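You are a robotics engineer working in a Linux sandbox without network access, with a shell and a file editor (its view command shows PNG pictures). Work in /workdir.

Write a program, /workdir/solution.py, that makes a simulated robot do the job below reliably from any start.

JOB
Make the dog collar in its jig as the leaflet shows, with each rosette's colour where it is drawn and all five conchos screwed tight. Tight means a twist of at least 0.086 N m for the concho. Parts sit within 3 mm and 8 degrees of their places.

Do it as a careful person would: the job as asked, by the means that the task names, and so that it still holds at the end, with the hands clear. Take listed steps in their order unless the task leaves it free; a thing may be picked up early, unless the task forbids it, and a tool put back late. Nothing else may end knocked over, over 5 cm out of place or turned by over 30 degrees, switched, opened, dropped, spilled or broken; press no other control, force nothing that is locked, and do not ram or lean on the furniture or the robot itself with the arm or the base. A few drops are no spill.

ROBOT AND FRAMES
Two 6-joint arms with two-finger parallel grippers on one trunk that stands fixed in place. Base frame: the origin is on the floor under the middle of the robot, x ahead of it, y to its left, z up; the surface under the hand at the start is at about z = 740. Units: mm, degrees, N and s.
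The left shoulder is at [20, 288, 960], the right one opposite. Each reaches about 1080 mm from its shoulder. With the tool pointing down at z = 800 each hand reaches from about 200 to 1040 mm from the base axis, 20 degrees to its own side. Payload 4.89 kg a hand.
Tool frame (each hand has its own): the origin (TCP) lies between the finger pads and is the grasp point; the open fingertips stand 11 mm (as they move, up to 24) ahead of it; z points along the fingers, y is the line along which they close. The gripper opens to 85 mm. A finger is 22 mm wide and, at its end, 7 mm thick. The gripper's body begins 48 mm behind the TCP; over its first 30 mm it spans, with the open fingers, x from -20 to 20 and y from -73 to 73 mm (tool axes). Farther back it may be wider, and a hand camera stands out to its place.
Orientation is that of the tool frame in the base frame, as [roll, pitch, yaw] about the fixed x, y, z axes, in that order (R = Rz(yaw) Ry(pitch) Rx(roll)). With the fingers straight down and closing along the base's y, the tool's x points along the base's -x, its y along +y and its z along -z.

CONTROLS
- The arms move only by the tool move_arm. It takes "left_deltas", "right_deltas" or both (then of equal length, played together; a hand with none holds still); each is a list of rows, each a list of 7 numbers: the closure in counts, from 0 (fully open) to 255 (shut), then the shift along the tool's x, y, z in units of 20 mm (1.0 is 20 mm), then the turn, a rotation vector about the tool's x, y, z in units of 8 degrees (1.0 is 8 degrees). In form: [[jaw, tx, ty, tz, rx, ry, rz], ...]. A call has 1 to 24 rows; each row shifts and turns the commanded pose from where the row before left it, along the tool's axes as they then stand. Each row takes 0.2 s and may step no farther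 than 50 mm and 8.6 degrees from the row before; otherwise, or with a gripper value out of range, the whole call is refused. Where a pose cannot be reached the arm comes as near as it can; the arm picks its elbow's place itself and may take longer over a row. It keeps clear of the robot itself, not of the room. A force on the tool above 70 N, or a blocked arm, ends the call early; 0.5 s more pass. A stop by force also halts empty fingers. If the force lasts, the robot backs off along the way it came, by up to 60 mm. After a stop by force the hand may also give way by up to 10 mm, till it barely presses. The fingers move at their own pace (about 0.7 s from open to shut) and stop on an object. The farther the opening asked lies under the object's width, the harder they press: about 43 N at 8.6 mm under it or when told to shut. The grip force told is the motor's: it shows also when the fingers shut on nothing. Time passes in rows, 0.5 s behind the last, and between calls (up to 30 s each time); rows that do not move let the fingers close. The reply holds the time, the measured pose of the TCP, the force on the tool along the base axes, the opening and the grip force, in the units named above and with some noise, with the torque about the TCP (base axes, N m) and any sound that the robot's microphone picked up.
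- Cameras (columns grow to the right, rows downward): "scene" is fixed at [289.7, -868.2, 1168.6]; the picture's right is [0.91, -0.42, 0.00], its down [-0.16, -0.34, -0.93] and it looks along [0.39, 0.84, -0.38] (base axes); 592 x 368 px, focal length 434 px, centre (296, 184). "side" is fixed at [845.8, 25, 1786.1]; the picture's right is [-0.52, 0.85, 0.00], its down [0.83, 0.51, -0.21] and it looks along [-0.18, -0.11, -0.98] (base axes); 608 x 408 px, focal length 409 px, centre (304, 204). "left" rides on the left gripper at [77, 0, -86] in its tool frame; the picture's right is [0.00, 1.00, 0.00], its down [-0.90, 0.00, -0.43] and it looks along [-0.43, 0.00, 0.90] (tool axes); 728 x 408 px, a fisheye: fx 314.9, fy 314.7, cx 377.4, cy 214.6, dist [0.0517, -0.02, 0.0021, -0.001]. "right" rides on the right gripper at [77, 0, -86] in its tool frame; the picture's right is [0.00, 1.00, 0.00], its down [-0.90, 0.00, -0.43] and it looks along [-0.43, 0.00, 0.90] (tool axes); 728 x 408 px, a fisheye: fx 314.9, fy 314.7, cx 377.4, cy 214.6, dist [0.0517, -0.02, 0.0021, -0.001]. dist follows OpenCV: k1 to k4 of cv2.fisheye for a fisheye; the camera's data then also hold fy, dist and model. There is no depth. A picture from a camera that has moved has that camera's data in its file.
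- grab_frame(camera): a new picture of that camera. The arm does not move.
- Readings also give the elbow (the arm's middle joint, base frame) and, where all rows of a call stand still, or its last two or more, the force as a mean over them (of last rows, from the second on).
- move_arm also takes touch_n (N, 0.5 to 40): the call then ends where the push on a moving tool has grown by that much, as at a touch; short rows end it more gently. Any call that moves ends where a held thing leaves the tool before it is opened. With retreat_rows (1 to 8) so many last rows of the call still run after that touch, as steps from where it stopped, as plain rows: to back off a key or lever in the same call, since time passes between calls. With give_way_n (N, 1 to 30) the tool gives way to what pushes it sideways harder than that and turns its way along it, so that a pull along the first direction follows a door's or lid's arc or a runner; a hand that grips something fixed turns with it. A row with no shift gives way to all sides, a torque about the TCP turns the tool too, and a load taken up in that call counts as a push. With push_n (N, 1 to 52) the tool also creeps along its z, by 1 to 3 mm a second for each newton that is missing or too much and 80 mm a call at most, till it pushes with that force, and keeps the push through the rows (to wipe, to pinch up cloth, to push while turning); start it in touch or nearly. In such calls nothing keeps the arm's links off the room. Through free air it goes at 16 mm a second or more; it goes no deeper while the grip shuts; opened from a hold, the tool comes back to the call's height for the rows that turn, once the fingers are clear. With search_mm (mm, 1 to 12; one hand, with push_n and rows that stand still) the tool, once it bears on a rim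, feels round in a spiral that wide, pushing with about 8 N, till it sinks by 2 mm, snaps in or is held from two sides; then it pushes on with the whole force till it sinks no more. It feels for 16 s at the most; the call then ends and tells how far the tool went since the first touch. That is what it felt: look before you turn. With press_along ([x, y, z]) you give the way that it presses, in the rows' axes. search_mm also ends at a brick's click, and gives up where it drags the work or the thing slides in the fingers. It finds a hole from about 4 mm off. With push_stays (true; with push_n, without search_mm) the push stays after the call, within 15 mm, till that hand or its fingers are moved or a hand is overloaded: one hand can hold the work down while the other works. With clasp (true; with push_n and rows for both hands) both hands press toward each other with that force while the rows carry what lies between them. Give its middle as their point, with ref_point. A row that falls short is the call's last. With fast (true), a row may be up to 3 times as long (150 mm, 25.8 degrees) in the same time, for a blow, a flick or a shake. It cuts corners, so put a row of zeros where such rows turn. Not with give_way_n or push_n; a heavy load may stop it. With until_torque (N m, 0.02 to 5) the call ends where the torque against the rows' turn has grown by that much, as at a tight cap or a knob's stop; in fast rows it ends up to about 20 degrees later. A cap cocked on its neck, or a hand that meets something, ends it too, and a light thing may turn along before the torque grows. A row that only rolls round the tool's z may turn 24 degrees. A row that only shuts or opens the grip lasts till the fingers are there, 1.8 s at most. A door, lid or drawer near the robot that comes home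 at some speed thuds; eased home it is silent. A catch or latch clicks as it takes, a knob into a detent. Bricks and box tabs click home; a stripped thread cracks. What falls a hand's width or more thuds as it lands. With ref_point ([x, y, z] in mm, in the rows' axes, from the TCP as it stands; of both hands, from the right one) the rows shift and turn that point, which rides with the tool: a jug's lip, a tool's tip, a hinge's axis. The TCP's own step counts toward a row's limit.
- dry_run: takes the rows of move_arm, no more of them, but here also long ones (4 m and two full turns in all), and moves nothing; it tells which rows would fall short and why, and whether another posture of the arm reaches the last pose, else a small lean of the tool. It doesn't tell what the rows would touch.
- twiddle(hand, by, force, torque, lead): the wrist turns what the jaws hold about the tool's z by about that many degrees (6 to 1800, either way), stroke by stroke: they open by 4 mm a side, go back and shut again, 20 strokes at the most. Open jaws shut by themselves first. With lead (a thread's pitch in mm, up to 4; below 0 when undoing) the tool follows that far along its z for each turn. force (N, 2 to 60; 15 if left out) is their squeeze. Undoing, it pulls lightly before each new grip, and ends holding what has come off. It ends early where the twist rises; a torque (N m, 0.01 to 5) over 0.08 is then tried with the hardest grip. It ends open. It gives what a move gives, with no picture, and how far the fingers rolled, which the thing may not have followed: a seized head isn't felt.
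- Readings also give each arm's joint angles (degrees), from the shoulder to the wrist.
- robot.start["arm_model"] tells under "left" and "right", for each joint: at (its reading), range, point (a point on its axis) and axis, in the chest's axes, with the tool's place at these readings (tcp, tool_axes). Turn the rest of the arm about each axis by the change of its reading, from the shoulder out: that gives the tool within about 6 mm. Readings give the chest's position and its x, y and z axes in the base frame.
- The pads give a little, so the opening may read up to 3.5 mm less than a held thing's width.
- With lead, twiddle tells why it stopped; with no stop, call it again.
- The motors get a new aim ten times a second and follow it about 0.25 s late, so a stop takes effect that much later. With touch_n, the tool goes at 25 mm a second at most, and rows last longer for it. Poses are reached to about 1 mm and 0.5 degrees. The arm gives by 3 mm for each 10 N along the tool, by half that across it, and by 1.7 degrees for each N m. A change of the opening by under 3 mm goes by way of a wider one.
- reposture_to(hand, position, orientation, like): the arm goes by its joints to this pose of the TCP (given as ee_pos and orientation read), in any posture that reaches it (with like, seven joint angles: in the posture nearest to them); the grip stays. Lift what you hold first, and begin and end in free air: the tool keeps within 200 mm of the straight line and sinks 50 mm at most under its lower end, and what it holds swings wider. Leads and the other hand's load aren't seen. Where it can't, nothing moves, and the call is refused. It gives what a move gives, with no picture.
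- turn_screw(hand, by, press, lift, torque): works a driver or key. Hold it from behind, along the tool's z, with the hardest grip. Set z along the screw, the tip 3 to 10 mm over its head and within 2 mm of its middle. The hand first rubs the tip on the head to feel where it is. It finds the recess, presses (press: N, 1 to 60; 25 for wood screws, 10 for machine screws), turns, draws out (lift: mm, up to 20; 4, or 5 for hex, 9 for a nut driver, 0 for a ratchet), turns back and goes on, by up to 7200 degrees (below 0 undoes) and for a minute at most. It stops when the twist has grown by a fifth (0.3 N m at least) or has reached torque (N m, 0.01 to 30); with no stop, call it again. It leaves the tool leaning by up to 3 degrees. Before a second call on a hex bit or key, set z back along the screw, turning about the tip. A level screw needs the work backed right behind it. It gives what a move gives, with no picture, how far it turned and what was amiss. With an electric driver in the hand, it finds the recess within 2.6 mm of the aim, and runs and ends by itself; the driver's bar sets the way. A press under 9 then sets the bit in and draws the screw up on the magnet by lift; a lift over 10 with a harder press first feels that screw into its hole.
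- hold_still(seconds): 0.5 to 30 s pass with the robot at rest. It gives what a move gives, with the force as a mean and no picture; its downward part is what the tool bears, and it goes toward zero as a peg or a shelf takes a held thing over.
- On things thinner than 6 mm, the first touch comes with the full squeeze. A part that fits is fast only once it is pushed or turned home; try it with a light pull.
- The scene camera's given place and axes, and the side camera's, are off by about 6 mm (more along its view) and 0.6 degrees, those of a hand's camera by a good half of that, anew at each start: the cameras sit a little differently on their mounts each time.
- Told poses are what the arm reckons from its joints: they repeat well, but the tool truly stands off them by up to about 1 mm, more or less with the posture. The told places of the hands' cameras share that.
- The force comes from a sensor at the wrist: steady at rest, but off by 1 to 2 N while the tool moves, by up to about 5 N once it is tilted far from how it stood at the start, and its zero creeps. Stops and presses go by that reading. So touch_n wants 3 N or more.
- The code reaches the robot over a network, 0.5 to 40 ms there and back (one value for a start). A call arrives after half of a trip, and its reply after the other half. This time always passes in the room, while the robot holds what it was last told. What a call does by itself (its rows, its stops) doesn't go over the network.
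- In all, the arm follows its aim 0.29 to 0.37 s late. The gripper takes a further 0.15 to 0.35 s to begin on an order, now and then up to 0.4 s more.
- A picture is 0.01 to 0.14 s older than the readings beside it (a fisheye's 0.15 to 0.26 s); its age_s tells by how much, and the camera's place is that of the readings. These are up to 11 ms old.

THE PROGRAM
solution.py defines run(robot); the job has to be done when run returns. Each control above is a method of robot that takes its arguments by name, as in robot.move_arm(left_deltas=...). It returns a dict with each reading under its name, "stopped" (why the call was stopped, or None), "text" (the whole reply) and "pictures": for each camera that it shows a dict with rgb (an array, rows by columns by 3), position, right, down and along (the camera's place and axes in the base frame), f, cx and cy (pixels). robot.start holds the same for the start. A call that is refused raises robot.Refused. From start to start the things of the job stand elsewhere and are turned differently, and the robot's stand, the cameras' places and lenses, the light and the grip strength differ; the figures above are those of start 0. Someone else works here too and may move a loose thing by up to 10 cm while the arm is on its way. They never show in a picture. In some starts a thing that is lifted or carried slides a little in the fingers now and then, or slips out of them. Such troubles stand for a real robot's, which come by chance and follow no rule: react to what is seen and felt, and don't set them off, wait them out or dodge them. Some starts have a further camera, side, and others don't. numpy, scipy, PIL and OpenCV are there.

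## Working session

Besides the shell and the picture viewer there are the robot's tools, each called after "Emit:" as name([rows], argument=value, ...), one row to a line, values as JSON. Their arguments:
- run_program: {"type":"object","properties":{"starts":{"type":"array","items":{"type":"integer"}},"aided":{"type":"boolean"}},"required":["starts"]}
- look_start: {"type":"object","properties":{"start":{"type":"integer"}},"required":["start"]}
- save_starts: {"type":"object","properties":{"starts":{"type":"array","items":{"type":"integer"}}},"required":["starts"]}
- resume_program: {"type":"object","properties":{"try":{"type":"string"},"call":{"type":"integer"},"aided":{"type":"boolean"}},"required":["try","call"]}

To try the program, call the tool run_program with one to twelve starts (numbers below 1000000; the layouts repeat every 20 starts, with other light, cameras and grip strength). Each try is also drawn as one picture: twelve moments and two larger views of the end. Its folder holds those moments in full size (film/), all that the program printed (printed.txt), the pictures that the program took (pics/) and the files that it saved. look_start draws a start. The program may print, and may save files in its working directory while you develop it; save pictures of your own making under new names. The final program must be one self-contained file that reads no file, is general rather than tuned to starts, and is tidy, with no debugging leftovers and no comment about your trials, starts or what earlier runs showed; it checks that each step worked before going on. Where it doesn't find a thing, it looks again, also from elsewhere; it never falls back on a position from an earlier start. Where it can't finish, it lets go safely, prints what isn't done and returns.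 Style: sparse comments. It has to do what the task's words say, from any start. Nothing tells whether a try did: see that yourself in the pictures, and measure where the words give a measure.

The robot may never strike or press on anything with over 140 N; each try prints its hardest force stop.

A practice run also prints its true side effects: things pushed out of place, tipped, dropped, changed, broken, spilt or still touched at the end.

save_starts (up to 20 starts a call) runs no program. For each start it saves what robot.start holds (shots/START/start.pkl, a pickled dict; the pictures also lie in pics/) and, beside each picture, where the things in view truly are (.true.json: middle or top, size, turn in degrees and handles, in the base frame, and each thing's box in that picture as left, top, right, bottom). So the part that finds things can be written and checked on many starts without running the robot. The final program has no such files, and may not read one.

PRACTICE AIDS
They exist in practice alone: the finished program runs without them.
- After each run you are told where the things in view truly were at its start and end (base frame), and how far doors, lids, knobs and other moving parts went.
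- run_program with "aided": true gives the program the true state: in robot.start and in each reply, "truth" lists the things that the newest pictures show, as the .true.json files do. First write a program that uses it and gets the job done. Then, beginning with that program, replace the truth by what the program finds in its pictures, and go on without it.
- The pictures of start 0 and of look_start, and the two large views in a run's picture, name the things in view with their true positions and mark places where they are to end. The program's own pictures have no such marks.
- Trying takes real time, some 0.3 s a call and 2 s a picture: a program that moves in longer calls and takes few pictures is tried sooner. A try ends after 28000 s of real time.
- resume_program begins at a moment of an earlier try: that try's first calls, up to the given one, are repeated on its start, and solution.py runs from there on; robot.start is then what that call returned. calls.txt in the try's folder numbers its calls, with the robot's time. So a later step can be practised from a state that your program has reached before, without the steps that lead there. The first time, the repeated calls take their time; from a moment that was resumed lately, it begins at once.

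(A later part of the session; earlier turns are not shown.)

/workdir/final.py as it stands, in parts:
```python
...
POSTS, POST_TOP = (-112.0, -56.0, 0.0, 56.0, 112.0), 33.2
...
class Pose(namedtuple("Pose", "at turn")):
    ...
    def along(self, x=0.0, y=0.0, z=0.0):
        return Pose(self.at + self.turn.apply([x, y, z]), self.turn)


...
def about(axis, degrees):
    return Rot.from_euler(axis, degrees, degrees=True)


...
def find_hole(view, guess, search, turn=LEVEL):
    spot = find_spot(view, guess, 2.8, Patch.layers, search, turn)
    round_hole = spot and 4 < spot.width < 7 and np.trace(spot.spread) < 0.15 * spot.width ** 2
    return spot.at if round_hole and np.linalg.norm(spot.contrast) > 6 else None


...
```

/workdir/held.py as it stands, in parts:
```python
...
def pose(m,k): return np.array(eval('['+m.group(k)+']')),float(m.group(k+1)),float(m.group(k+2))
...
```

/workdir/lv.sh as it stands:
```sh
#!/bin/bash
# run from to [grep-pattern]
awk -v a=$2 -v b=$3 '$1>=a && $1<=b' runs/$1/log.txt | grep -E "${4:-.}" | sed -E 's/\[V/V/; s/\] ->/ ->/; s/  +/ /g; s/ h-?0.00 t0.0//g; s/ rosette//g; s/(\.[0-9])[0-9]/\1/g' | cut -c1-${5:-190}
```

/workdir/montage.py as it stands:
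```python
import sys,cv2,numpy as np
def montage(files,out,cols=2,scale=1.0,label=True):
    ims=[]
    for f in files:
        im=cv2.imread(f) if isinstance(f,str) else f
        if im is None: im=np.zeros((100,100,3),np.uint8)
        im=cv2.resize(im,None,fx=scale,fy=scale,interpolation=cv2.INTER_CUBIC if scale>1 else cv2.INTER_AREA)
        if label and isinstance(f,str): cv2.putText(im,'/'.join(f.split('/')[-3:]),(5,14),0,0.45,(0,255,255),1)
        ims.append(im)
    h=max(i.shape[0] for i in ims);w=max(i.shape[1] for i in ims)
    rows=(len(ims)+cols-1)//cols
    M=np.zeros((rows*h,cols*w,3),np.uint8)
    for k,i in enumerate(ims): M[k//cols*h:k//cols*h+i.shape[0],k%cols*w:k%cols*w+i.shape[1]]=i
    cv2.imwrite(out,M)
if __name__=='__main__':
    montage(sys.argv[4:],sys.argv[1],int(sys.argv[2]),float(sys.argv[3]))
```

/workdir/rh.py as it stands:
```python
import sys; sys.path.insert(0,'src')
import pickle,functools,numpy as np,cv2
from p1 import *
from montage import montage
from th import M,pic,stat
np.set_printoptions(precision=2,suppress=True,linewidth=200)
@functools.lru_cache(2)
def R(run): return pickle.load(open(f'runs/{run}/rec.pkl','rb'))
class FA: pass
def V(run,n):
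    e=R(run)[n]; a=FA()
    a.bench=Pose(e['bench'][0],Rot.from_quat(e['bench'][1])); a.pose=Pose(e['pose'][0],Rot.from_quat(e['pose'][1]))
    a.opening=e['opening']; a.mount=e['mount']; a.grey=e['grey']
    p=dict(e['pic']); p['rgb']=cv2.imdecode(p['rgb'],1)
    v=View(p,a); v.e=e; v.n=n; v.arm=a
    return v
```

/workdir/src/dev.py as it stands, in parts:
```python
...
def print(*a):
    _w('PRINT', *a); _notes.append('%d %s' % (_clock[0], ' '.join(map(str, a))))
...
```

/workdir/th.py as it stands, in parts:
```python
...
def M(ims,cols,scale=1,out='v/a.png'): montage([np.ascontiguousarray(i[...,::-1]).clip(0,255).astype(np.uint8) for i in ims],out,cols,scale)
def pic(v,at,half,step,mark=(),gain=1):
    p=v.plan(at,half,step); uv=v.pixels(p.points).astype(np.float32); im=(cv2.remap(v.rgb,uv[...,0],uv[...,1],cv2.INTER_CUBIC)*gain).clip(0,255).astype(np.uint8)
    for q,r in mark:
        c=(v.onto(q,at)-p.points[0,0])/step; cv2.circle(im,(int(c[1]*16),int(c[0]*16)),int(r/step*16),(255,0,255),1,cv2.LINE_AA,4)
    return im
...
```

Emit:
run_program(starts=[311,312,313,314,315,316,317,318,319,320,321,322])

```text
start 311: the program ran to its end; ended at 1228 s after 878 calls; force stops 0; side effects: none; picture: runs/031_start311/film.png
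truly, at the start (base frame, mm): face strap middle [620.0, 55.0, 764.0], turned -90.0 degrees; inlay strip middle [680.0, 55.0, 763.0], turned -90.0 degrees; large rosette middle [650.0, 385.0, 763.0], turned -90.0 degrees; large rosette middle [575.0, -205.0, 763.0], turned -90.0 degrees; large rosette middle [505.0, 385.0, 763.0], turned -90.0 degrees; large rosette middle [575.0, -275.0, 763.0], turned -90.0 degrees; large rosette middle [575.0, 315.0, 763.0], turned -90.0 degrees; small rosette middle [505.0, -205.0, 762.0], turned -90.0 degrees; small rosette middle [505.0, 315.0, 762.0], turned -90.0 degrees; small rosette middle [650.0, -275.0, 762.0], turned -90.0 degrees; small rosette middle [575.0, 385.0, 762.0], turned -90.0 degrees; small rosette middle [505.0, -275.0, 762.0], turned -90.0 degrees; concho middle [432.0, 393.0, 745.0], turned 158.0 degrees; concho middle [428.0, 349.0, 745.0], turned -95.0 degrees; concho middle [670.0, 307.0, 757.0], turned -76.0 degrees; concho middle [458.0, -363.0, 745.0], turned 15.0 degrees
truly, at the end (base frame, mm): face strap middle [535.0, 55.0, 770.0], turned -90.0 degrees; inlay strip middle [535.0, 55.0, 772.0], turned -90.0 degrees; large rosette middle [535.0, 167.0, 775.0], turned -89.0 degrees; large rosette middle [534.0, 110.0, 775.0], turned -91.0 degrees; large rosette middle [535.0, -57.0, 775.0], turned -89.0 degrees; large rosette middle [535.0, -2.0, 775.0], turned -89.0 degrees; large rosette middle [534.0, 55.0, 775.0], turned -92.0 degrees; small rosette middle [535.0, 167.0, 778.0], turned -89.0 degrees; small rosette middle [534.0, 55.0, 778.0], turned -90.0 degrees; small rosette middle [534.0, -1.0, 778.0], turned -91.0 degrees; small rosette middle [534.0, 110.0, 778.0], turned -90.0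 degrees; small rosette middle [535.0, -57.0, 778.0], turned -91.0 degrees; concho middle [535.0, 111.0, 785.0], turned 81.0 degrees; concho middle [535.0, 55.0, 785.0], turned -117.0 degrees; concho middle [535.0, 167.0, 785.0], turned -91.0 degrees; concho middle [535.0, -57.0, 785.0], turned -29.0 degrees
1228 The collar is made.

start 312: the program ran to its end; ended at 1295 s after 906 calls; force stops 0; side effects: none; picture: runs/031_start312/film.png
truly, at the start (base frame, mm): face strap middle [570.0, 155.0, 764.0], turned -90.0 degrees; inlay strip middle [630.0, 155.0, 763.0], turned -90.0 degrees; large rosette middle [600.0, 485.0, 763.0], turned -90.0 degrees; large rosette middle [525.0, -105.0, 763.0], turned -90.0 degrees; large rosette middle [455.0, 485.0, 763.0], turned -90.0 degrees; large rosette middle [525.0, -175.0, 763.0], turned -90.0 degrees; large rosette middle [525.0, 415.0, 763.0], turned -90.0 degrees; small rosette middle [455.0, -105.0, 762.0], turned -90.0 degrees; small rosette middle [455.0, 415.0, 762.0], turned -90.0 degrees; small rosette middle [600.0, -175.0, 762.0], turned -90.0 degrees; small rosette middle [525.0, 485.0, 762.0], turned -90.0 degrees; small rosette middle [455.0, -175.0, 762.0], turned -90.0 degrees; concho middle [689.0, 241.0, 745.0], turned -28.0 degrees; concho middle [690.0, 418.0, 745.0], turned -33.0 degrees; concho middle [430.0, 108.0, 757.0], turned -88.0 degrees; concho middle [693.0, -42.0, 745.0], turned 103.0 degrees
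truly, at the end (base frame, mm): face strap middle [485.0, 151.0, 770.0], turned -90.0 degrees; inlay strip middle [485.0, 151.0, 772.0], turned -90.0 degrees; large rosette middle [486.0, 264.0, 775.0], turned -88.0 degrees; large rosette middle [485.0, 95.0, 775.0], turned -89.0 degrees; large rosette middle [485.0, 40.0, 775.0], turned -87.0 degrees; large rosette middle [486.0, 208.0, 775.0], turned -89.0 degrees; large rosette middle [485.0, 151.0, 775.0], turned -89.0 degrees; small rosette middle [486.0, 264.0, 778.0], turned -92.0 degrees; small rosette middle [485.0, 152.0, 778.0], turned -88.0 degrees; small rosette middle [485.0, 95.0, 778.0], turned -89.0 degrees; small rosette middle [486.0, 208.0, 778.0], turned -89.0 degrees; small rosette middle [485.0, 39.0, 778.0], turned -87.0 degrees; concho middle [485.0, 208.0, 785.0], turned -38.0 degrees; concho middle [485.0, 264.0, 785.0], turned -48.0 degrees; concho middle [485.0, 152.0, 785.0], turned -104.0 degrees; concho middle [485.0, 40.0, 785.0], turned 87.0 degrees
232 search | 1295 The collar is made.

start 313: the program ran to its end; ended at 1172 s after 860 calls; force stops 0; side effects: none; picture: runs/031_start313/film.png
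truly, at the start (base frame, mm): face strap middle [520.0, 105.0, 764.0], turned -90.0 degrees; inlay strip middle [580.0, 105.0, 763.0], turned -90.0 degrees; large rosette middle [550.0, 435.0, 763.0], turned -90.0 degrees; large rosette middle [475.0, -155.0, 763.0], turned -90.0 degrees; large rosette middle [405.0, 435.0, 763.0], turned -90.0 degrees; large rosette middle [475.0, -225.0, 763.0], turned -90.0 degrees; large rosette middle [475.0, 365.0, 763.0], turned -90.0 degrees; small rosette middle [405.0, -155.0, 762.0], turned -90.0 degrees; small rosette middle [405.0, 365.0, 762.0], turned -90.0 degrees; small rosette middle [550.0, -225.0, 762.0], turned -90.0 degrees; small rosette middle [475.0, 435.0, 762.0], turned -90.0 degrees; small rosette middle [405.0, -225.0, 762.0], turned -90.0 degrees; concho middle [661.0, 143.0, 745.0], turned 170.0 degrees; concho middle [626.0, 480.0, 745.0], turned 171.0 degrees; concho middle [482.0, 303.0, 757.0], turned -41.0 degrees; concho middle [639.0, 76.0, 745.0], turned -76.0 degrees
truly, at the end (base frame, mm): face strap middle [437.0, 104.0, 770.0], turned -90.0 degrees; inlay strip middle [436.0, 104.0, 772.0], turned -90.0 degrees; large rosette middle [437.0, 216.0, 775.0], turned -90.0 degrees; large rosette middle [436.0, 160.0, 775.0], turned -89.0 degrees; large rosette middle [437.0, -8.0, 775.0], turned -89.0 degrees; large rosette middle [437.0, 48.0, 775.0], turned -88.0 degrees; large rosette middle [437.0, 104.0, 775.0], turned -89.0 degrees; small rosette middle [437.0, 216.0, 778.0], turned -90.0 degrees; small rosette middle [437.0, 104.0, 778.0], turned -99.0 degrees; small rosette middle [437.0, 48.0, 778.0], turned -91.0 degrees; small rosette middle [437.0, 160.0, 778.0], turned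 -92.0 degrees; small rosette middle [437.0, -8.0, 778.0], turned -92.0 degrees; concho middle [436.0, 160.0, 785.0], turned 151.0 degrees; concho middle [436.0, 104.0, 785.0], turned 124.0 degrees; concho middle [436.0, 216.0, 785.0], turned -53.0 degrees; concho middle [436.0, -8.0, 785.0], turned -93.0 degrees
213 search | 1171 The collar is made.

start 314: the program ran to its end; ended at 1260 s after 870 calls; force stops 0; side effects: none; picture: runs/031_start314/film.png
truly, at the start (base frame, mm): face strap middle [670.0, -45.0, 764.0], turned -90.0 degrees; inlay strip middle [730.0, -45.0, 763.0], turned -90.0 degrees; large rosette middle [700.0, 285.0, 763.0], turned -90.0 degrees; large rosette middle [625.0, -305.0, 763.0], turned -90.0 degrees; large rosette middle [555.0, 285.0, 763.0], turned -90.0 degrees; large rosette middle [625.0, -375.0, 763.0], turned -90.0 degrees; large rosette middle [625.0, 215.0, 763.0], turned -90.0 degrees; small rosette middle [555.0, -305.0, 762.0], turned -90.0 degrees; small rosette middle [555.0, 215.0, 762.0], turned -90.0 degrees; small rosette middle [700.0, -375.0, 762.0], turned -90.0 degrees; small rosette middle [625.0, 285.0, 762.0], turned -90.0 degrees; small rosette middle [555.0, -375.0, 762.0], turned -90.0 degrees; concho middle [537.0, -47.0, 757.0], turned 41.0 degrees; concho middle [493.0, 234.0, 745.0], turned 174.0 degrees; concho middle [545.0, 81.0, 757.0], turned 86.0 degrees; concho middle [634.0, -466.0, 745.0], turned -60.0 degrees
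truly, at the end (base frame, mm): face strap middle [585.0, -44.0, 770.0], turned -90.0 degrees; inlay strip middle [585.0, -44.0, 772.0], turned -90.0 degrees; large rosette middle [586.0, 68.0, 775.0], turned -91.0 degrees; large rosette middle [585.0, 12.0, 775.0], turned -90.0 degrees; large rosette middle [585.0, -156.0, 775.0], turned -90.0 degrees; large rosette middle [585.0, -100.0, 775.0], turned -89.0 degrees; large rosette middle [585.0, -43.0, 775.0], turned -91.0 degrees; small rosette middle [586.0, 68.0, 778.0], turned -91.0 degrees; small rosette middle [585.0, -43.0, 778.0], turned -91.0 degrees; small rosette middle [585.0, -100.0, 778.0], turned -89.0 degrees; small rosette middle [585.0, 13.0, 778.0], turned -91.0 degrees; small rosette middle [585.0, -156.0, 778.0], turned -93.0 degrees; concho middle [585.0, -100.0, 785.0], turned 23.0 degrees; concho middle [585.0, -44.0, 785.0], turned 156.0 degrees; concho middle [585.0, 12.0, 785.0], turned 73.0 degrees; concho middle [585.0, -156.0, 785.0], turned -74.0 degrees
1260 The collar is made.

start 315: the program ran to its end; ended at 1200 s after 871 calls; force stops 0; side effects: none; picture: runs/031_start315/film.png
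truly, at the start (base frame, mm): face strap middle [570.0, 105.0, 764.0], turned -90.0 degrees; inlay strip middle [630.0, 105.0, 763.0], turned -90.0 degrees; large rosette middle [600.0, 435.0, 763.0], turned -90.0 degrees; large rosette middle [525.0, -155.0, 763.0], turned -90.0 degrees; large rosette middle [455.0, 435.0, 763.0], turned -90.0 degrees; large rosette middle [525.0, -225.0, 763.0], turned -90.0 degrees; large rosette middle [525.0, 365.0, 763.0], turned -90.0 degrees; small rosette middle [455.0, -155.0, 762.0], turned -90.0 degrees; small rosette middle [455.0, 365.0, 762.0], turned -90.0 degrees; small rosette middle [600.0, -225.0, 762.0], turned -90.0 degrees; small rosette middle [525.0, 435.0, 762.0], turned -90.0 degrees; small rosette middle [455.0, -225.0, 762.0], turned -90.0 degrees; concho middle [383.0, 441.0, 745.0], turned 180.0 degrees; concho middle [677.0, 301.0, 745.0], turned 110.0 degrees; concho middle [656.0, 428.0, 757.0], turned -86.0 degrees; concho middle [706.0, 103.0, 745.0], turned 169.0 degrees
truly, at the end (base frame, mm): face strap middle [486.0, 103.0, 770.0], turned -90.0 degrees; inlay strip middle [486.0, 103.0, 772.0], turned -90.0 degrees; large rosette middle [486.0, 215.0, 775.0], turned -93.0 degrees; large rosette middle [486.0, 159.0, 775.0], turned -115.0 degrees; large rosette middle [485.0, -9.0, 775.0], turned -91.0 degrees; large rosette middle [485.0, 47.0, 775.0], turned -92.0 degrees; large rosette middle [485.0, 103.0, 775.0], turned -89.0 degrees; small rosette middle [486.0, 215.0, 778.0], turned -99.0 degrees; small rosette middle [485.0, 103.0, 778.0], turned -93.0 degrees; small rosette middle [485.0, 47.0, 778.0], turned -88.0 degrees; small rosette middle [485.0, 159.0, 778.0], turned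 -90.0 degrees; small rosette middle [485.0, -10.0, 778.0], turned -92.0 degrees; concho middle [485.0, 103.0, 785.0], turned 166.0 degrees; concho middle [485.0, 215.0, 785.0], turned 99.0 degrees; concho middle [485.0, 159.0, 785.0], turned -96.0 degrees; concho middle [485.0, -9.0, 785.0], turned 150.0 degrees
22 measuring with the left hand: the posts were not seen | 1199 The collar is made.

start 316: the program ran to its end; ended at 1307 s after 942 calls; force stops 2, the hardest at 75 N; side effects: none; picture: runs/031_start316/film.png
truly, at the start (base frame, mm): face strap middle [670.0, 5.0, 764.0], turned -90.0 degrees; inlay strip middle [730.0, 5.0, 763.0], turned -90.0 degrees; large rosette middle [700.0, 335.0, 763.0], turned -90.0 degrees; large rosette middle [625.0, -255.0, 763.0], turned -90.0 degrees; large rosette middle [555.0, 335.0, 763.0], turned -90.0 degrees; large rosette middle [625.0, -325.0, 763.0], turned -90.0 degrees; large rosette middle [625.0, 265.0, 763.0], turned -90.0 degrees; small rosette middle [555.0, -255.0, 762.0], turned -90.0 degrees; small rosette middle [555.0, 265.0, 762.0], turned -90.0 degrees; small rosette middle [700.0, -325.0, 762.0], turned -90.0 degrees; small rosette middle [625.0, 335.0, 762.0], turned -90.0 degrees; small rosette middle [555.0, -325.0, 762.0], turned -90.0 degrees; concho middle [530.0, 432.0, 745.0], turned -24.0 degrees; concho middle [809.0, 230.0, 745.0], turned 2.0 degrees; concho middle [794.0, 169.0, 745.0], turned -173.0 degrees; concho middle [484.0, -50.0, 745.0], turned -86.0 degrees
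truly, at the end (base frame, mm): face strap middle [586.0, 3.0, 770.0], turned -90.0 degrees; inlay strip middle [586.0, 3.0, 772.0], turned -90.0 degrees; large rosette middle [586.0, 115.0, 775.0], turned -89.0 degrees; large rosette middle [586.0, 59.0, 775.0], turned -92.0 degrees; large rosette middle [586.0, -109.0, 775.0], turned -89.0 degrees; large rosette middle [586.0, -53.0, 775.0], turned -89.0 degrees; large rosette middle [586.0, 3.0, 775.0], turned -92.0 degrees; small rosette middle [586.0, 116.0, 778.0], turned -91.0 degrees; small rosette middle [586.0, 4.0, 778.0], turned -89.0 degrees; small rosette middle [585.0, -53.0, 778.0], turned -89.0 degrees; small rosette middle [586.0, 59.0, 778.0], turned -92.0 degrees; small rosette middle [586.0, -108.0, 778.0], turned -92.0 degrees; concho middle [586.0, 4.0, 785.0], turned -43.0 degrees; concho middle [586.0, 116.0, 785.0], turned -12.0 degrees; concho middle [586.0, 60.0, 785.0], turned 170.0 degrees; concho middle [585.0, -52.0, 785.0], turned -106.0 degrees
199 the inlay strip: the move was stopped | 244 the inlay strip: the move was stopped | 1307 The collar is made.

start 317: the program ran to its end; ended at 1620 s after 1202 calls; force stops 0; side effects: collar lining was pushed out of place; picture: runs/031_start317/film.png
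truly, at the start (base frame, mm): face strap middle [520.0, 55.0, 764.0], turned -90.0 degrees; inlay strip middle [580.0, 55.0, 763.0], turned -90.0 degrees; large rosette middle [550.0, 385.0, 763.0], turned -90.0 degrees; large rosette middle [475.0, -205.0, 763.0], turned -90.0 degrees; large rosette middle [405.0, 385.0, 763.0], turned -90.0 degrees; large rosette middle [475.0, -275.0, 763.0], turned -90.0 degrees; large rosette middle [475.0, 315.0, 763.0], turned -90.0 degrees; small rosette middle [405.0, -205.0, 762.0], turned -90.0 degrees; small rosette middle [405.0, 315.0, 762.0], turned -90.0 degrees; small rosette middle [550.0, -275.0, 762.0], turned -90.0 degrees; small rosette middle [475.0, 385.0, 762.0], turned -90.0 degrees; small rosette middle [405.0, -275.0, 762.0], turned -90.0 degrees; concho middle [327.0, 397.0, 745.0], turned 20.0 degrees; concho middle [637.0, 27.0, 745.0], turned -135.0 degrees; concho middle [672.0, 171.0, 745.0], turned -141.0 degrees; concho middle [589.0, -128.0, 757.0], turned -172.0 degrees
truly, at the end (base frame, mm): face strap middle [505.0, 2.0, 772.0], turned -126.0 degrees; inlay strip middle [505.0, 2.0, 775.0], turned -126.0 degrees; large rosette middle [570.0, 93.0, 774.0], turned -125.0 degrees; large rosette middle [537.0, 47.0, 776.0], turned -127.0 degrees; large rosette middle [439.0, -89.0, 780.0], turned -126.0 degrees; large rosette middle [472.0, -43.0, 779.0], turned -124.0 degrees; large rosette middle [505.0, 2.0, 777.0], turned -127.0 degrees; small rosette middle [571.0, 93.0, 778.0], turned -124.0 degrees; small rosette middle [505.0, 2.0, 780.0], turned -127.0 degrees; small rosette middle [472.0, -43.0, 782.0], turned -124.0 degrees; small rosette middle [538.0, 47.0, 779.0], turned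 -118.0 degrees; small rosette middle [439.0, -89.0, 783.0], turned -126.0 degrees; concho middle [538.0, 47.0, 787.0], turned 99.0 degrees; concho middle [637.0, 27.0, 745.0], turned -135.0 degrees; concho middle [570.0, 93.0, 784.0], turned -161.0 degrees; concho middle [589.0, -128.0, 757.0], turned -172.0 degrees
880 concho 2: it slipped out | 956 concho 2: the post was not seen | 1077 concho 2: the post was not seen | 1185 concho 2: the post was not seen | 1318 concho 2: the post was not seen | 1425 concho 2: the post was not seen | 1508 concho 2: the post was not seen | 1605 concho 2: the post was not seen | 1619 Not done: concho 2, concho 3, concho 4, concho 5

start 318: the program ran to its end; ended at 1257 s after 907 calls; force stops 0; side effects: none; picture: runs/031_start318/film.png
truly, at the start (base frame, mm): face strap middle [620.0, 105.0, 764.0], turned -90.0 degrees; inlay strip middle [680.0, 105.0, 763.0], turned -90.0 degrees; large rosette middle [650.0, 435.0, 763.0], turned -90.0 degrees; large rosette middle [575.0, -155.0, 763.0], turned -90.0 degrees; large rosette middle [505.0, 435.0, 763.0], turned -90.0 degrees; large rosette middle [575.0, -225.0, 763.0], turned -90.0 degrees; large rosette middle [575.0, 365.0, 763.0], turned -90.0 degrees; small rosette middle [505.0, -155.0, 762.0], turned -90.0 degrees; small rosette middle [505.0, 365.0, 762.0], turned -90.0 degrees; small rosette middle [650.0, -225.0, 762.0], turned -90.0 degrees; small rosette middle [575.0, 435.0, 762.0], turned -90.0 degrees; small rosette middle [505.0, -225.0, 762.0], turned -90.0 degrees; concho middle [745.0, 284.0, 745.0], turned -170.0 degrees; concho middle [460.0, 532.0, 745.0], turned -60.0 degrees; concho middle [741.0, 466.0, 745.0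], turned -79.0 degrees; concho middle [721.0, -164.0, 751.0], turned 180.0 degrees
truly, at the end (base frame, mm): face strap middle [535.0, 106.0, 770.0], turned -90.0 degrees; inlay strip middle [535.0, 105.0, 772.0], turned -90.0 degrees; large rosette middle [536.0, 218.0, 775.0], turned -91.0 degrees; large rosette middle [535.0, 161.0, 775.0], turned -83.0 degrees; large rosette middle [535.0, -7.0, 775.0], turned -91.0 degrees; large rosette middle [534.0, 49.0, 775.0], turned -92.0 degrees; large rosette middle [534.0, 105.0, 775.0], turned -89.0 degrees; small rosette middle [535.0, 218.0, 778.0], turned -61.0 degrees; small rosette middle [534.0, 105.0, 778.0], turned -89.0 degrees; small rosette middle [534.0, 49.0, 778.0], turned -89.0 degrees; small rosette middle [535.0, 162.0, 778.0], turned -89.0 degrees; small rosette middle [535.0, -7.0, 778.0], turned -89.0 degrees; concho middle [535.0, 161.0, 785.0], turned 178.0 degrees; concho middle [535.0, 49.0, 785.0], turned -83.0 degrees; concho middle [535.0, 105.0, 785.0], turned -94.0 degrees; concho middle [535.0, -7.0, 785.0], turned -94.0 degrees
1257 The collar is made.

start 319: the program ran to its end; ended at 1547 s after 1081 calls; force stops 0; side effects: none; picture: runs/031_start319/film.png
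truly, at the start (base frame, mm): face strap middle [620.0, 105.0, 764.0], turned -90.0 degrees; inlay strip middle [680.0, 105.0, 763.0], turned -90.0 degrees; large rosette middle [650.0, 435.0, 763.0], turned -90.0 degrees; large rosette middle [575.0, -155.0, 763.0], turned -90.0 degrees; large rosette middle [505.0, 435.0, 763.0], turned -90.0 degrees; large rosette middle [575.0, -225.0, 763.0], turned -90.0 degrees; large rosette middle [575.0, 365.0, 763.0], turned -90.0 degrees; small rosette middle [505.0, -155.0, 762.0], turned -90.0 degrees; small rosette middle [505.0, 365.0, 762.0], turned -90.0 degrees; small rosette middle [650.0, -225.0, 762.0], turned -90.0 degrees; small rosette middle [575.0, 435.0, 762.0], turned -90.0 degrees; small rosette middle [505.0, -225.0, 762.0], turned -90.0 degrees; concho middle [424.0, 63.0, 745.0], turned -102.0 degrees; concho middle [757.0, 345.0, 745.0], turned -175.0 degrees; concho middle [744.0, 30.0, 745.0], turned 171.0 degrees; concho middle [489.0, -308.0, 745.0], turned 105.0 degrees
truly, at the end (base frame, mm): face strap middle [536.0, 105.0, 770.0], turned -90.0 degrees; inlay strip middle [535.0, 105.0, 772.0], turned -90.0 degrees; large rosette middle [536.0, 217.0, 775.0], turned -90.0 degrees; large rosette middle [536.0, 160.0, 775.0], turned -88.0 degrees; large rosette middle [535.0, -7.0, 775.0], turned -89.0 degrees; large rosette middle [536.0, 49.0, 775.0], turned -90.0 degrees; large rosette middle [535.0, 105.0, 775.0], turned -92.0 degrees; small rosette middle [536.0, 217.0, 778.0], turned -87.0 degrees; small rosette middle [535.0, 105.0, 778.0], turned -91.0 degrees; small rosette middle [535.0, 49.0, 778.0], turned -91.0 degrees; small rosette middle [536.0, 161.0, 778.0], turned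 -62.0 degrees; small rosette middle [535.0, -8.0, 778.0], turned -87.0 degrees; concho middle [536.0, 161.0, 785.0], turned 137.0 degrees; concho middle [536.0, 217.0, 785.0], turned 170.0 degrees; concho middle [535.0, 49.0, 785.0], turned 153.0 degrees; concho middle [535.0, 105.0, 785.0], turned 100.0 degrees
1108 concho 4: it slipped out | 1284 search | 1546 The collar is made.

start 320: the program ran to its end; ended at 1459 s after 1052 calls; force stops 0; side effects: none; picture: runs/031_start320/film.png
truly, at the start (base frame, mm): face strap middle [720.0, -45.0, 764.0], turned -90.0 degrees; inlay strip middle [780.0, -45.0, 763.0], turned -90.0 degrees; large rosette middle [750.0, 285.0, 763.0], turned -90.0 degrees; large rosette middle [675.0, -305.0, 763.0], turned -90.0 degrees; large rosette middle [605.0, 285.0, 763.0], turned -90.0 degrees; large rosette middle [675.0, -375.0, 763.0], turned -90.0 degrees; large rosette middle [675.0, 215.0, 763.0], turned -90.0 degrees; small rosette middle [605.0, -305.0, 762.0], turned -90.0 degrees; small rosette middle [605.0, 215.0, 762.0], turned -90.0 degrees; small rosette middle [750.0, -375.0, 762.0], turned -90.0 degrees; small rosette middle [675.0, 285.0, 762.0], turned -90.0 degrees; small rosette middle [605.0, -375.0, 762.0], turned -90.0 degrees; concho middle [837.0, 43.0, 745.0], turned 65.0 degrees; concho middle [845.0, -52.0, 745.0], turned -22.0 degrees; concho middle [808.0, 260.0, 757.0], turned 165.0 degrees; concho middle [902.0, -242.0, 745.0], turned 18.0 degrees
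truly, at the end (base frame, mm): face strap middle [635.0, -46.0, 770.0], turned -90.0 degrees; inlay strip middle [635.0, -46.0, 772.0], turned -90.0 degrees; large rosette middle [635.0, 66.0, 775.0], turned -89.0 degrees; large rosette middle [634.0, 10.0, 775.0], turned -89.0 degrees; large rosette middle [635.0, -158.0, 775.0], turned -89.0 degrees; large rosette middle [635.0, -103.0, 775.0], turned -90.0 degrees; large rosette middle [635.0, -47.0, 775.0], turned -123.0 degrees; small rosette middle [635.0, -158.0, 778.0], turned -73.0 degrees; small rosette middle [635.0, -47.0, 778.0], turned -103.0 degrees; small rosette middle [634.0, -103.0, 778.0], turned -90.0 degrees; small rosette middle [634.0, 10.0, 778.0], turned -89.0 degrees; small rosette middle [635.0, 66.0, 778.0], turned -89.0 degrees; concho middle [635.0, 66.0, 785.0], turned 50.0 degrees; concho middle [635.0, -46.0, 785.0], turned 6.0 degrees; concho middle [635.0, 10.0, 785.0], turned 141.0 degrees; concho middle [635.0, -158.0, 785.0], turned 10.0 degrees
361 large rosette 3 (cream): the large rosette has shifted in the fingers | 1233 concho 5: it slipped out | 1459 The collar is made.

start 321: the program ran to its end; ended at 1206 s after 873 calls; force stops 0; side effects: none; picture: runs/031_start321/film.png
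truly, at the start (base frame, mm): face strap middle [670.0, 105.0, 764.0], turned -90.0 degrees; inlay strip middle [730.0, 105.0, 763.0], turned -90.0 degrees; large rosette middle [700.0, 435.0, 763.0], turned -90.0 degrees; large rosette middle [625.0, -155.0, 763.0], turned -90.0 degrees; large rosette middle [555.0, 435.0, 763.0], turned -90.0 degrees; large rosette middle [625.0, -225.0, 763.0], turned -90.0 degrees; large rosette middle [625.0, 365.0, 763.0], turned -90.0 degrees; small rosette middle [555.0, -155.0, 762.0], turned -90.0 degrees; small rosette middle [555.0, 365.0, 762.0], turned -90.0 degrees; small rosette middle [700.0, -225.0, 762.0], turned -90.0 degrees; small rosette middle [625.0, 435.0, 762.0], turned -90.0 degrees; small rosette middle [555.0, -225.0, 762.0], turned -90.0 degrees; concho middle [496.0, 121.0, 745.0], turned 102.0 degrees; concho middle [797.0, 294.0, 745.0], turned 69.0 degrees; concho middle [473.0, 221.0, 745.0], turned -103.0 degrees; concho middle [494.0, -30.0, 745.0], turned -71.0 degrees
truly, at the end (base frame, mm): face strap middle [586.0, 105.0, 770.0], turned -90.0 degrees; inlay strip middle [585.0, 105.0, 772.0], turned -90.0 degrees; large rosette middle [586.0, 217.0, 775.0], turned -89.0 degrees; large rosette middle [586.0, 161.0, 775.0], turned -89.0 degrees; large rosette middle [585.0, -7.0, 775.0], turned -91.0 degrees; large rosette middle [585.0, 49.0, 775.0], turned -90.0 degrees; large rosette middle [586.0, 105.0, 775.0], turned -91.0 degrees; small rosette middle [586.0, 217.0, 778.0], turned -90.0 degrees; small rosette middle [586.0, 106.0, 778.0], turned -91.0 degrees; small rosette middle [586.0, 49.0, 778.0], turned -92.0 degrees; small rosette middle [586.0, 161.0, 778.0], turned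 -89.0 degrees; small rosette middle [585.0, -7.0, 778.0], turned -91.0 degrees; concho middle [585.0, 105.0, 785.0], turned 89.0 degrees; concho middle [586.0, 217.0, 785.0], turned 49.0 degrees; concho middle [586.0, 161.0, 785.0], turned -126.0 degrees; concho middle [585.0, 49.0, 785.0], turned -79.0 degrees
216 search | 1205 The collar is made.

start 322: the program ran to its end; ended at 1379 s after 982 calls; force stops 0; side effects: none; picture: runs/031_start322/film.png
truly, at the start (base frame, mm): face strap middle [620.0, -45.0, 764.0], turned -90.0 degrees; inlay strip middle [680.0, -45.0, 763.0], turned -90.0 degrees; large rosette middle [650.0, 285.0, 763.0], turned -90.0 degrees; large rosette middle [575.0, -305.0, 763.0], turned -90.0 degrees; large rosette middle [505.0, 285.0, 763.0], turned -90.0 degrees; large rosette middle [575.0, -375.0, 763.0], turned -90.0 degrees; large rosette middle [575.0, 215.0, 763.0], turned -90.0 degrees; small rosette middle [505.0, -305.0, 762.0], turned -90.0 degrees; small rosette middle [505.0, 215.0, 762.0], turned -90.0 degrees; small rosette middle [650.0, -375.0, 762.0], turned -90.0 degrees; small rosette middle [575.0, 285.0, 762.0], turned -90.0 degrees; small rosette middle [505.0, -375.0, 762.0], turned -90.0 degrees; concho middle [728.0, 220.0, 745.0], turned 122.0 degrees; concho middle [749.0, -45.0, 745.0], turned 9.0 degrees; concho middle [439.0, 98.0, 745.0], turned 104.0 degrees; concho middle [773.0, -165.0, 745.0], turned -72.0 degrees
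truly, at the end (base frame, mm): face strap middle [535.0, -49.0, 770.0], turned -90.0 degrees; inlay strip middle [535.0, -49.0, 772.0], turned -90.0 degrees; large rosette middle [535.0, 64.0, 775.0], turned -90.0 degrees; large rosette middle [535.0, 8.0, 775.0], turned -89.0 degrees; large rosette middle [535.0, -160.0, 775.0], turned -86.0 degrees; large rosette middle [535.0, -104.0, 775.0], turned -88.0 degrees; large rosette middle [535.0, -47.0, 775.0], turned -88.0 degrees; small rosette middle [535.0, 64.0, 778.0], turned -95.0 degrees; small rosette middle [535.0, -47.0, 778.0], turned -88.0 degrees; small rosette middle [536.0, -104.0, 778.0], turned -88.0 degrees; small rosette middle [536.0, 8.0, 778.0], turned -89.0 degrees; small rosette middle [534.0, -160.0, 778.0], turned -92.0 degrees; concho middle [535.0, 8.0, 785.0], turned 95.0 degrees; concho middle [535.0, 64.0, 785.0], turned -9.0 degrees; concho middle [535.0, -48.0, 785.0], turned -40.0 degrees; concho middle [535.0, -160.0, 785.0], turned -85.0 degrees
207 search | 1378 The collar is made.
```

```bash
cd /workdir; ./lv.sh 031_start317 845 900 "." 230 | head -40
```

```text
 845.0 closed 20.3
 845.0 pick_up [left concho P([-108.3, 341.6, -12.0]) 0 0 -> P([-1.1, 0.0, 25.7] h0.1 t6.2)
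 852.3 lower False 21.1 P([89.8, 35.1, 26.3] h0.1 t0.1) 20.3
 854.6 put_aside [left -> [90. 35. 0.]
 867.1 fit_concho [V90 V91 V92] [90. 35. 8.6] -> P([91.8, 36.2, 4.8])
 867.1 TEXT 632 ['every row is in reach']
 872.6 lower True 25.6 P([91.7, 36.3, 25.5] h-0.1 t0.2) 31.7
 874.9 closed 20.3
 874.9 pick_up [left concho P([91.8, 36.2, 0.0]) 0 0 -> P([0.0, -0.0, 25.7] h-0.1 t0.2)
 877.6 find_post V93 [ 0. 56. 33.2] 4.5 -> [ 0.4 56.2 33.2]
 880.2 TEXT 642 ['stopped in row 2 (left hand): the held thing left the tool; the commanded pose is now the measured one']
 880.2 SLIP 2 [436.4 111. 817.2] 10.9 ['place_concho', 'thread', 'settle', 'move', 'follow', 'send']
 880.2 PRINT concho 2: it slipped out
 882.4 > add_concho [. 1]
```

```bash
cd /workdir; ./lv.sh 031_start316 150 300 "." 230 | grep -v "find_post \|find_bar" | head -50
```

```text
 154.8 lower True 31.2 P([85.5, 0.6, 30.0] h-89.9 t0.1) 38.1
 157.3 closed 27.9
 157.3 pick_up [left face strap P([85.0, 0.1, 10.0] h0.0 t0.0) -89.9 -> P([-0.4, -0.0, 20.2] h-89.9 t0.1)
 158.3 fit_held_strip V26 P([85.3, 0.0, 35.1] h0.1 t0.1) -> P([85.3, -0.1, 35.1] h0.1 t0.1)
 164.2 settle [-0. 0. -0.3] -0.1
 167.4 lower True 40.0 P([-0.2, 0.1, 40.1] h-90.3 t0.1) 27.9
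 168.6 thread [left P([-0.6, 0.0, 20.2] h-90.0 t0.0) P([-0.2, -0.1, 0.0] h-0.1 t0.0) 13.4 4 -> True
 174.3 fit_strip V27 face strap P([2.0, -6.0, 13.0]) -> P([0.2, 0.0, 18.8] h-0.2 t0.0)
 174.3 add_strip [. face strap 0 -> None
 174.3 > add_strip [. inlay strip 0]
 178.1 fit_strip V28 inlay strip P([142.0, 0.0, 13.0]) -> P([144.4, 0.2, 11.0] h0.0 t0.0)
 186.9 measure_posts [left -90 -> P([-0.2, -0.5, 0.0] h-0.2 t0.0)
 186.9 TEXT 127 ['every row is in reach']
 192.1 lower True 31.8 P([144.7, -0.3, 31.9] h-89.7 t0.0) 25.3
 194.6 closed 14.7
 194.6 pick_up [left inlay strip P([144.4, 0.2, 10.0] h0.0 t0.0) -89.9 -> P([0.6, -0.0, 21.9] h-90.2 t0.0)
 195.6 fit_held_strip V31 P([144.5, 0.1, 33.0] h-0.2 t0.0) -> P([144.5, 14.4, 51.6] h-0.2 t0.7)
 199.0 TEXT 136 ['stops so far: 1, the hardest at 70 N', 'stopped in row 2 (left hand): the force on the tool passed its limit at 70 N (the readings are from after the stop); the commanded pose is now the measured one']
 199.0 PRINT the inlay strip: the move was stopped
 201.0 TEXT 137 ['stops so far: 1, the hardest at 70 N']
 206.5 TEXT 138 ['stops so far: 1, the hardest at 70 N']
 206.5 lower False 21.3 P([145.4, -0.2, 26.5] h-90.2 t0.3) 14.7
 207.8 TEXT 139 ['stops so far: 1, the hardest at 70 N']
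 208.8 TEXT 140 ['stops so far: 1, the hardest at 70 N']
 208.8 put_aside [left -> [145. 0. 10.]
 210.0 TEXT 141 ['stops so far: 1, the hardest at 70 N']
 211.1 TEXT 142 ['stops so far: 1, the hardest at 70 N']
 211.1 > add_strip [. inlay strip 1]
 214.7 TEXT 143 ['stops so far: 1, the hardest at 70 N']
 215.7 TEXT 144 ['stops so far: 1, the hardest at 70 N']
 215.7 fit_strip V32 inlay strip P([144.0, 0.0, 13.0]) -> P([145.0, 0.8, 10.9] h0.0 t0.0)
 219.9 TEXT 146 ['stops so far: 1, the hardest at 70 N']
 220.9 TEXT 147 ['stops so far: 1, the hardest at 70 N']
 223.4 TEXT 149 ['stops so far: 1, the hardest at 70 N']
 224.4 TEXT 150 ['stops so far: 1, the hardest at 70 N']
 224.4 measure_posts [left -90 -> P([0.0, -0.4, 0.0] h-0.1 t0.0)
 224.4 TEXT 152 ['every row is in reach']
 225.8 TEXT 153 ['stops so far: 1, the hardest at 70 N']
 227.9 TEXT 154 ['stops so far: 1, the hardest at 70 N']
 229.8 TEXT 155 ['stops so far: 1, the hardest at 70 N']
 229.8 lower True 31.8 P([144.9, 0.2, 31.3] h-90.2 t0.1) 24.9
 231.0 TEXT 156 ['stops so far: 1, the hardest at 70 N']
 232.0 TEXT 157 ['stops so far: 1, the hardest at 70 N']
 232.0 closed 14.7
 232.0 pick_up [left inlay strip P([145.0, 0.8, 10.0] h0.0 t0.0) -89.9 -> P([0.6, 0.0, 21.3] h-90.2 t0.1)
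 233.1 TEXT 158 ['stops so far: 1, the hardest at 70 N']
 233.1 fit_held_strip V35 P([144.8, 1.0, 33.5] h-0.2 t0.1) -> P([144.9, 14.6, 51.0] h-0.2 t0.7)
 235.3 TEXT 160 ['stops so far: 1, the hardest at 70 N']
 236.3 TEXT 161 ['stops so far: 1, the hardest at 70 N']
 237.3 TEXT 162 ['stops so far: 1, the hardest at 70 N']
```

```bash
cd /workdir; ./lv.sh 031_start317 880 990 "." 200 | head -30; grep -n "" runs/031_start317/calls.txt | sed -n '638,648p' | cut -c1-330; python3 - <<'EOF'
from rh import *
run='031_start317'
ims=[V(run,n).rgb for n in (93,94,95,96)]
M(ims,2)
EOF
```

```text
 880.2 TEXT 642 ['stopped in row 2 (left hand): the held thing left the tool; the commanded pose is now the measured one']
 880.2 SLIP 2 [436.4 111. 817.2] 10.9 ['place_concho', 'thread', 'settle', 'move', 'follow', 'send']
 880.2 PRINT concho 2: it slipped out
 882.4 > add_concho [. 1]
 918.6 leads [L([202.0, -29.0] 1.9 cs) L([155.0, -183.0] 1.8 cs) L([192.0, -274.0] 1.8 cs) L([7.0, 54.0] 1.7 cs)]
 937.8 fit_concho [V102 V103 V104] [ 6.9 54. 24.6] -> P([-0.0, 55.9, 35.6])
 937.8 TEXT 683 ['every row is in reach']
 943.2 lower True 56.4 P([-0.0, 56.0, 55.9] h-0.0 t0.1) 31.7
 945.6 closed 20.3
 945.6 pick_up [left concho P([-0.0, 55.9, 30.8]) 0 0 -> P([0.0, 0.0, 25.1] h-0.0 t0.0)
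 948.3 find_post V105 [ 0. 56. 33.2] 4.5 -> None
 951.0 find_post V106 [ 0. 56. 33.2] 8 -> None
 953.8 find_post V107 [ 0. 56. 33.2] 20 -> None
 956.7 find_post V108 [ 0. 56. 33.2] 4.5 -> None
 956.7 PRINT concho 2: the post was not seen
 959.6 lower False 21.1 P([140.7, 34.7, 53.0] h-0.0 t0.0) 20.3
 961.9 put_aside [left -> [140. 35. 0.]
 964.1 > add_concho [. 2]
638:638 876.6 s move_arm
639:639 877.6 s hold_still
640:640 877.6 s grab_frame
641:641 879.4 s move_arm
642:642 880.2 s move_arm
643:643 881.5 s move_arm
644:644 882.4 s move_arm
645:645 884.5 s move_arm
646:646 885.5 s hold_still
647:647 885.5 s grab_frame
648:648 888.4 s move_arm
```

View /workdir/v/a.png

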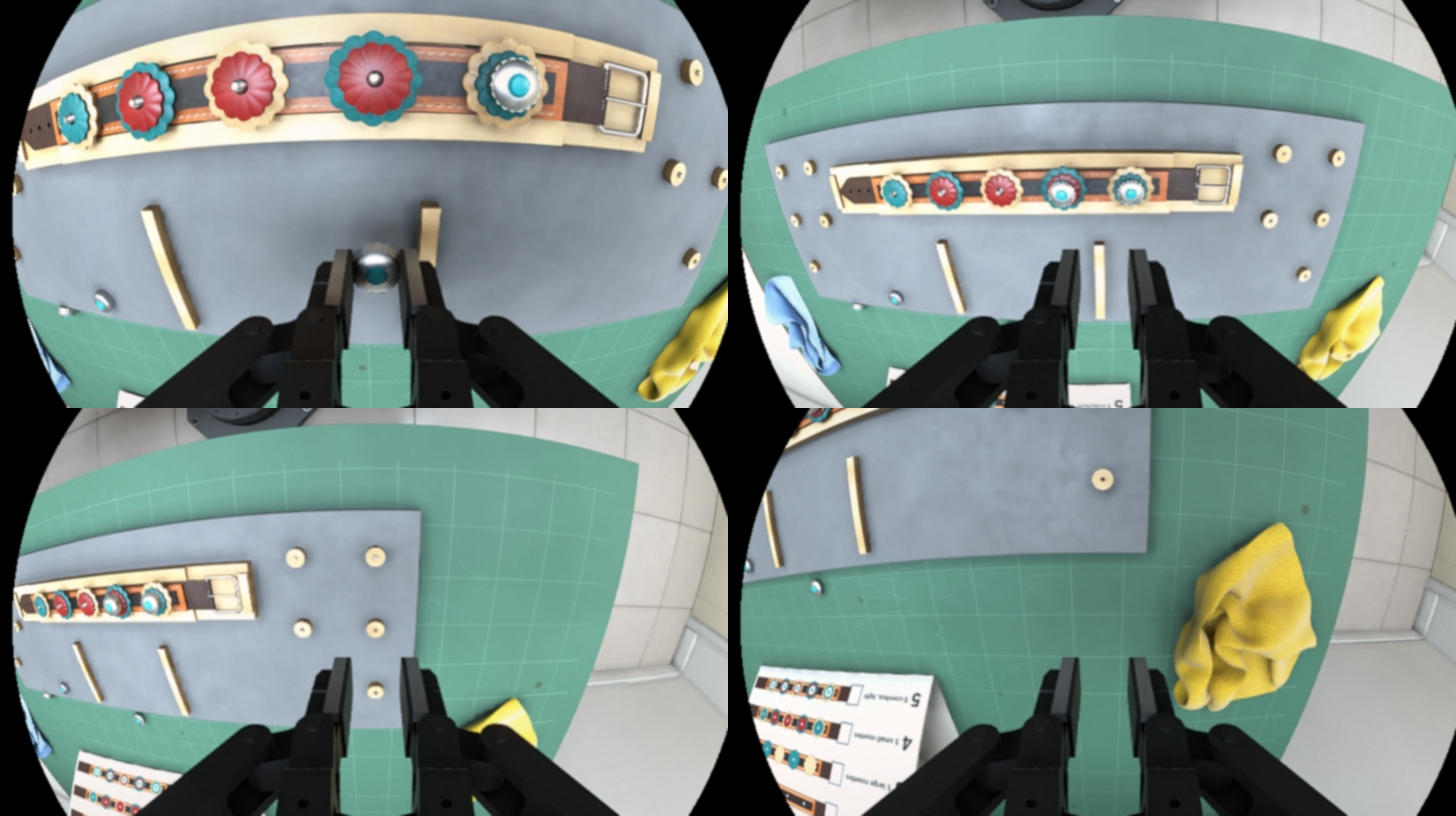

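```bash
cd /workdir; for s in 312 313 321 322 316; do echo $s; ./lv.sh 031_start$s 175 320 "fit_held|settle|SEARCH|thread \[left P\(\[[^]]*\] h-[89]|lower (False|True) 4" 150 | head -9; done; python3 - <<'EOF'
from rh import *
ims=[]
for run,n,at in (('031_start316',31,[144.5,0.1,33.0]),):
    v=V(run,n); pose=Pose(np.array(at),about('z',-0.2))
    holes={y: find_hole(v, pose.along(y=y).at, 14, pose.turn) for y in POSTS}; print(holes)
    ims.append(v.rgb)
    ims.append(cv2.resize(pic(v,pose.at,(25,150),0.4,[(h,4) for h in holes.values() if h is not None]),(728,122)))
M(ims,1)
EOF
```

```text
312
 176.1 settle [-0.1 -0.2 -0.2] 0.1
 179.4 lower True 40.9 P([-0.0, -0.5, 40.7] h-89.8 t0.2) 28.1
 181.2 thread [left P([0.7, 0.0, 21.1] h-90.0 t0.0) P([-0.0, 0.3, 0.0] h0.0 t0.0) 13.4 4 -> True
 208.9 fit_held_strip V31 P([144.8, 0.8, 32.7] h0.1 t0.1) -> P([144.8, 1.1, 32.7] h0.1 t0.1)
 223.9 settle [-0.2 -0.1 0.2] 0.1
 225.4 lower False 45.6 P([-0.9, -1.5, 55.2] h-89.8 t0.1) 14.8
 227.2 lower False 45.6 P([-0.8, -1.4, 55.2] h-89.8 t0.1) 14.8
 232.0 SEARCH P([-1.0, -0.3, 44.0] h-89.9 t1.2)
 234.0 thread [left P([0.9, 0.0, 22.3] h-90.0 t0.0) P([-0.4, -0.3, 0.0] h0.0 t0.0) 9.9 4 -> True
313
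 175.2 thread [left P([0.3, 0.0, 20.2] h-90.0 t0.0) P([0.3, -0.5, 0.0]) 13.4 4 -> True
 201.5 fit_held_strip V31 P([144.2, 0.1, 32.9] h0.0 t0.1) -> P([144.2, 0.7, 32.9] h0.0 t0.1)
 205.7 settle [ 0. -0.2 0.7] 0.1
 207.2 lower False 45.2 P([0.7, -1.3, 54.5] h-89.8 t0.1) 14.8
 209.1 lower False 45.2 P([0.7, -1.0, 54.1] h-89.8 t0.1) 14.8
 213.1 SEARCH P([-0.3, -0.4, 43.9] h-89.8 t0.4)
 214.7 thread [left P([0.4, 0.0, 21.9] h-90.0 t0.0) P([0.2, -0.7, 0.0] h0.0 t0.0) 9.9 4 -> True
 258.0 settle [0.2 0. 0.4] -0.1
 260.4 lower True 44.9 P([0.6, -112.7, 45.1] h-14.7 t0.1) 38.4
321
 198.6 fit_held_strip V30 P([144.5, -0.0, 33.8] h-0.3 t0.1) -> P([144.5, 0.8, 33.7] h-0.3 t0.1)
 209.1 settle [-0. -0.1 -0.1] -0.0
 210.5 lower False 45.0 P([-0.3, -2.0, 54.7] h-89.9 t0.2) 14.8
 212.5 lower False 45.0 P([-0.2, -2.1, 54.7] h-89.9 t0.2) 14.8
 216.9 SEARCH P([-0.2, -0.2, 43.9] h-89.9 t0.1)
 218.2 thread [left P([1.2, -0.0, 21.7] h-90.0 t0.0) P([-0.1, -0.8, 0.0] h0.0 t0.0) 9.9 4 -> True
 263.8 settle [ 0.2 0.1 -0.2] 0.2
 266.2 lower True 44.6 P([1.2, -111.8, 44.6] h15.3 t0.3) 38.5
 307.5 settle [ 0.3 -0.1 -0.5] -0.1
322
 196.0 fit_held_strip V32 P([145.1, 0.5, 33.1] h0.0 t0.2) -> P([145.1, 0.3, 33.0] h0.0 t0.2)
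 200.2 settle [-0.1 -0.3 -0.1] -0.0
 201.8 lower False 45.6 P([-0.4, -1.0, 55.2] h-90.0 t0.0) 14.8
 203.6 lower False 45.6 P([-0.2, -0.6, 54.7] h-90.0 t0.0) 14.8
 207.7 SEARCH P([-0.9, -1.1, 44.0] h-89.7 t0.3)
 208.9 thread [left P([-0.2, 0.0, 22.3] h-90.0 t0.0) P([-0.7, -0.7, 0.0]) 9.9 4 -> True
 255.6 settle [-0. -0.3 0.1] -0.3
 257.3 lower False 44.8 P([0.3, -113.9, 52.7] h-15.2 t0.3) 38.4
 259.9 lower True 44.8 P([0.7, -114.0, 44.5] h-14.7 t0.1) 38.4
316
 195.6 fit_held_strip V31 P([144.5, 0.1, 33.0] h-0.2 t0.0) -> P([144.5, 14.4, 51.6] h-0.2 t0.7)
 233.1 fit_held_strip V35 P([144.8, 1.0, 33.5] h-0.2 t0.1) -> P([144.9, 14.6, 51.0] h-0.2 t0.7)
 294.3 fit_held_strip V43 P([144.2, 0.9, 33.7] h0.1 t0.3) -> P([144.2, 1.2, 33.7] h0.1 t0.3)
 308.9 settle [-0.3 -0.3 0.1] -0.1
 310.6 lower False 45.3 P([-0.4, -0.2, 54.5] h-90.3 t0.1) 14.7
 313.7 lower True 45.3 P([-0.7, -0.4, 44.4] h-90.3 t0.2) 14.7
 315.3 thread [left P([0.5, 0.0, 22.0] h-90.0 t0.0) P([-0.4, -0.0, 0.0] h-0.1 t0.0) 9.9 4 -> True
{-112.0: None, -56.0: None, 0.0: array([143.69,   0.68,  33.  ]), 56.0: array([141.7 ,  69.76,  33.  ]), 112.0: None}
```

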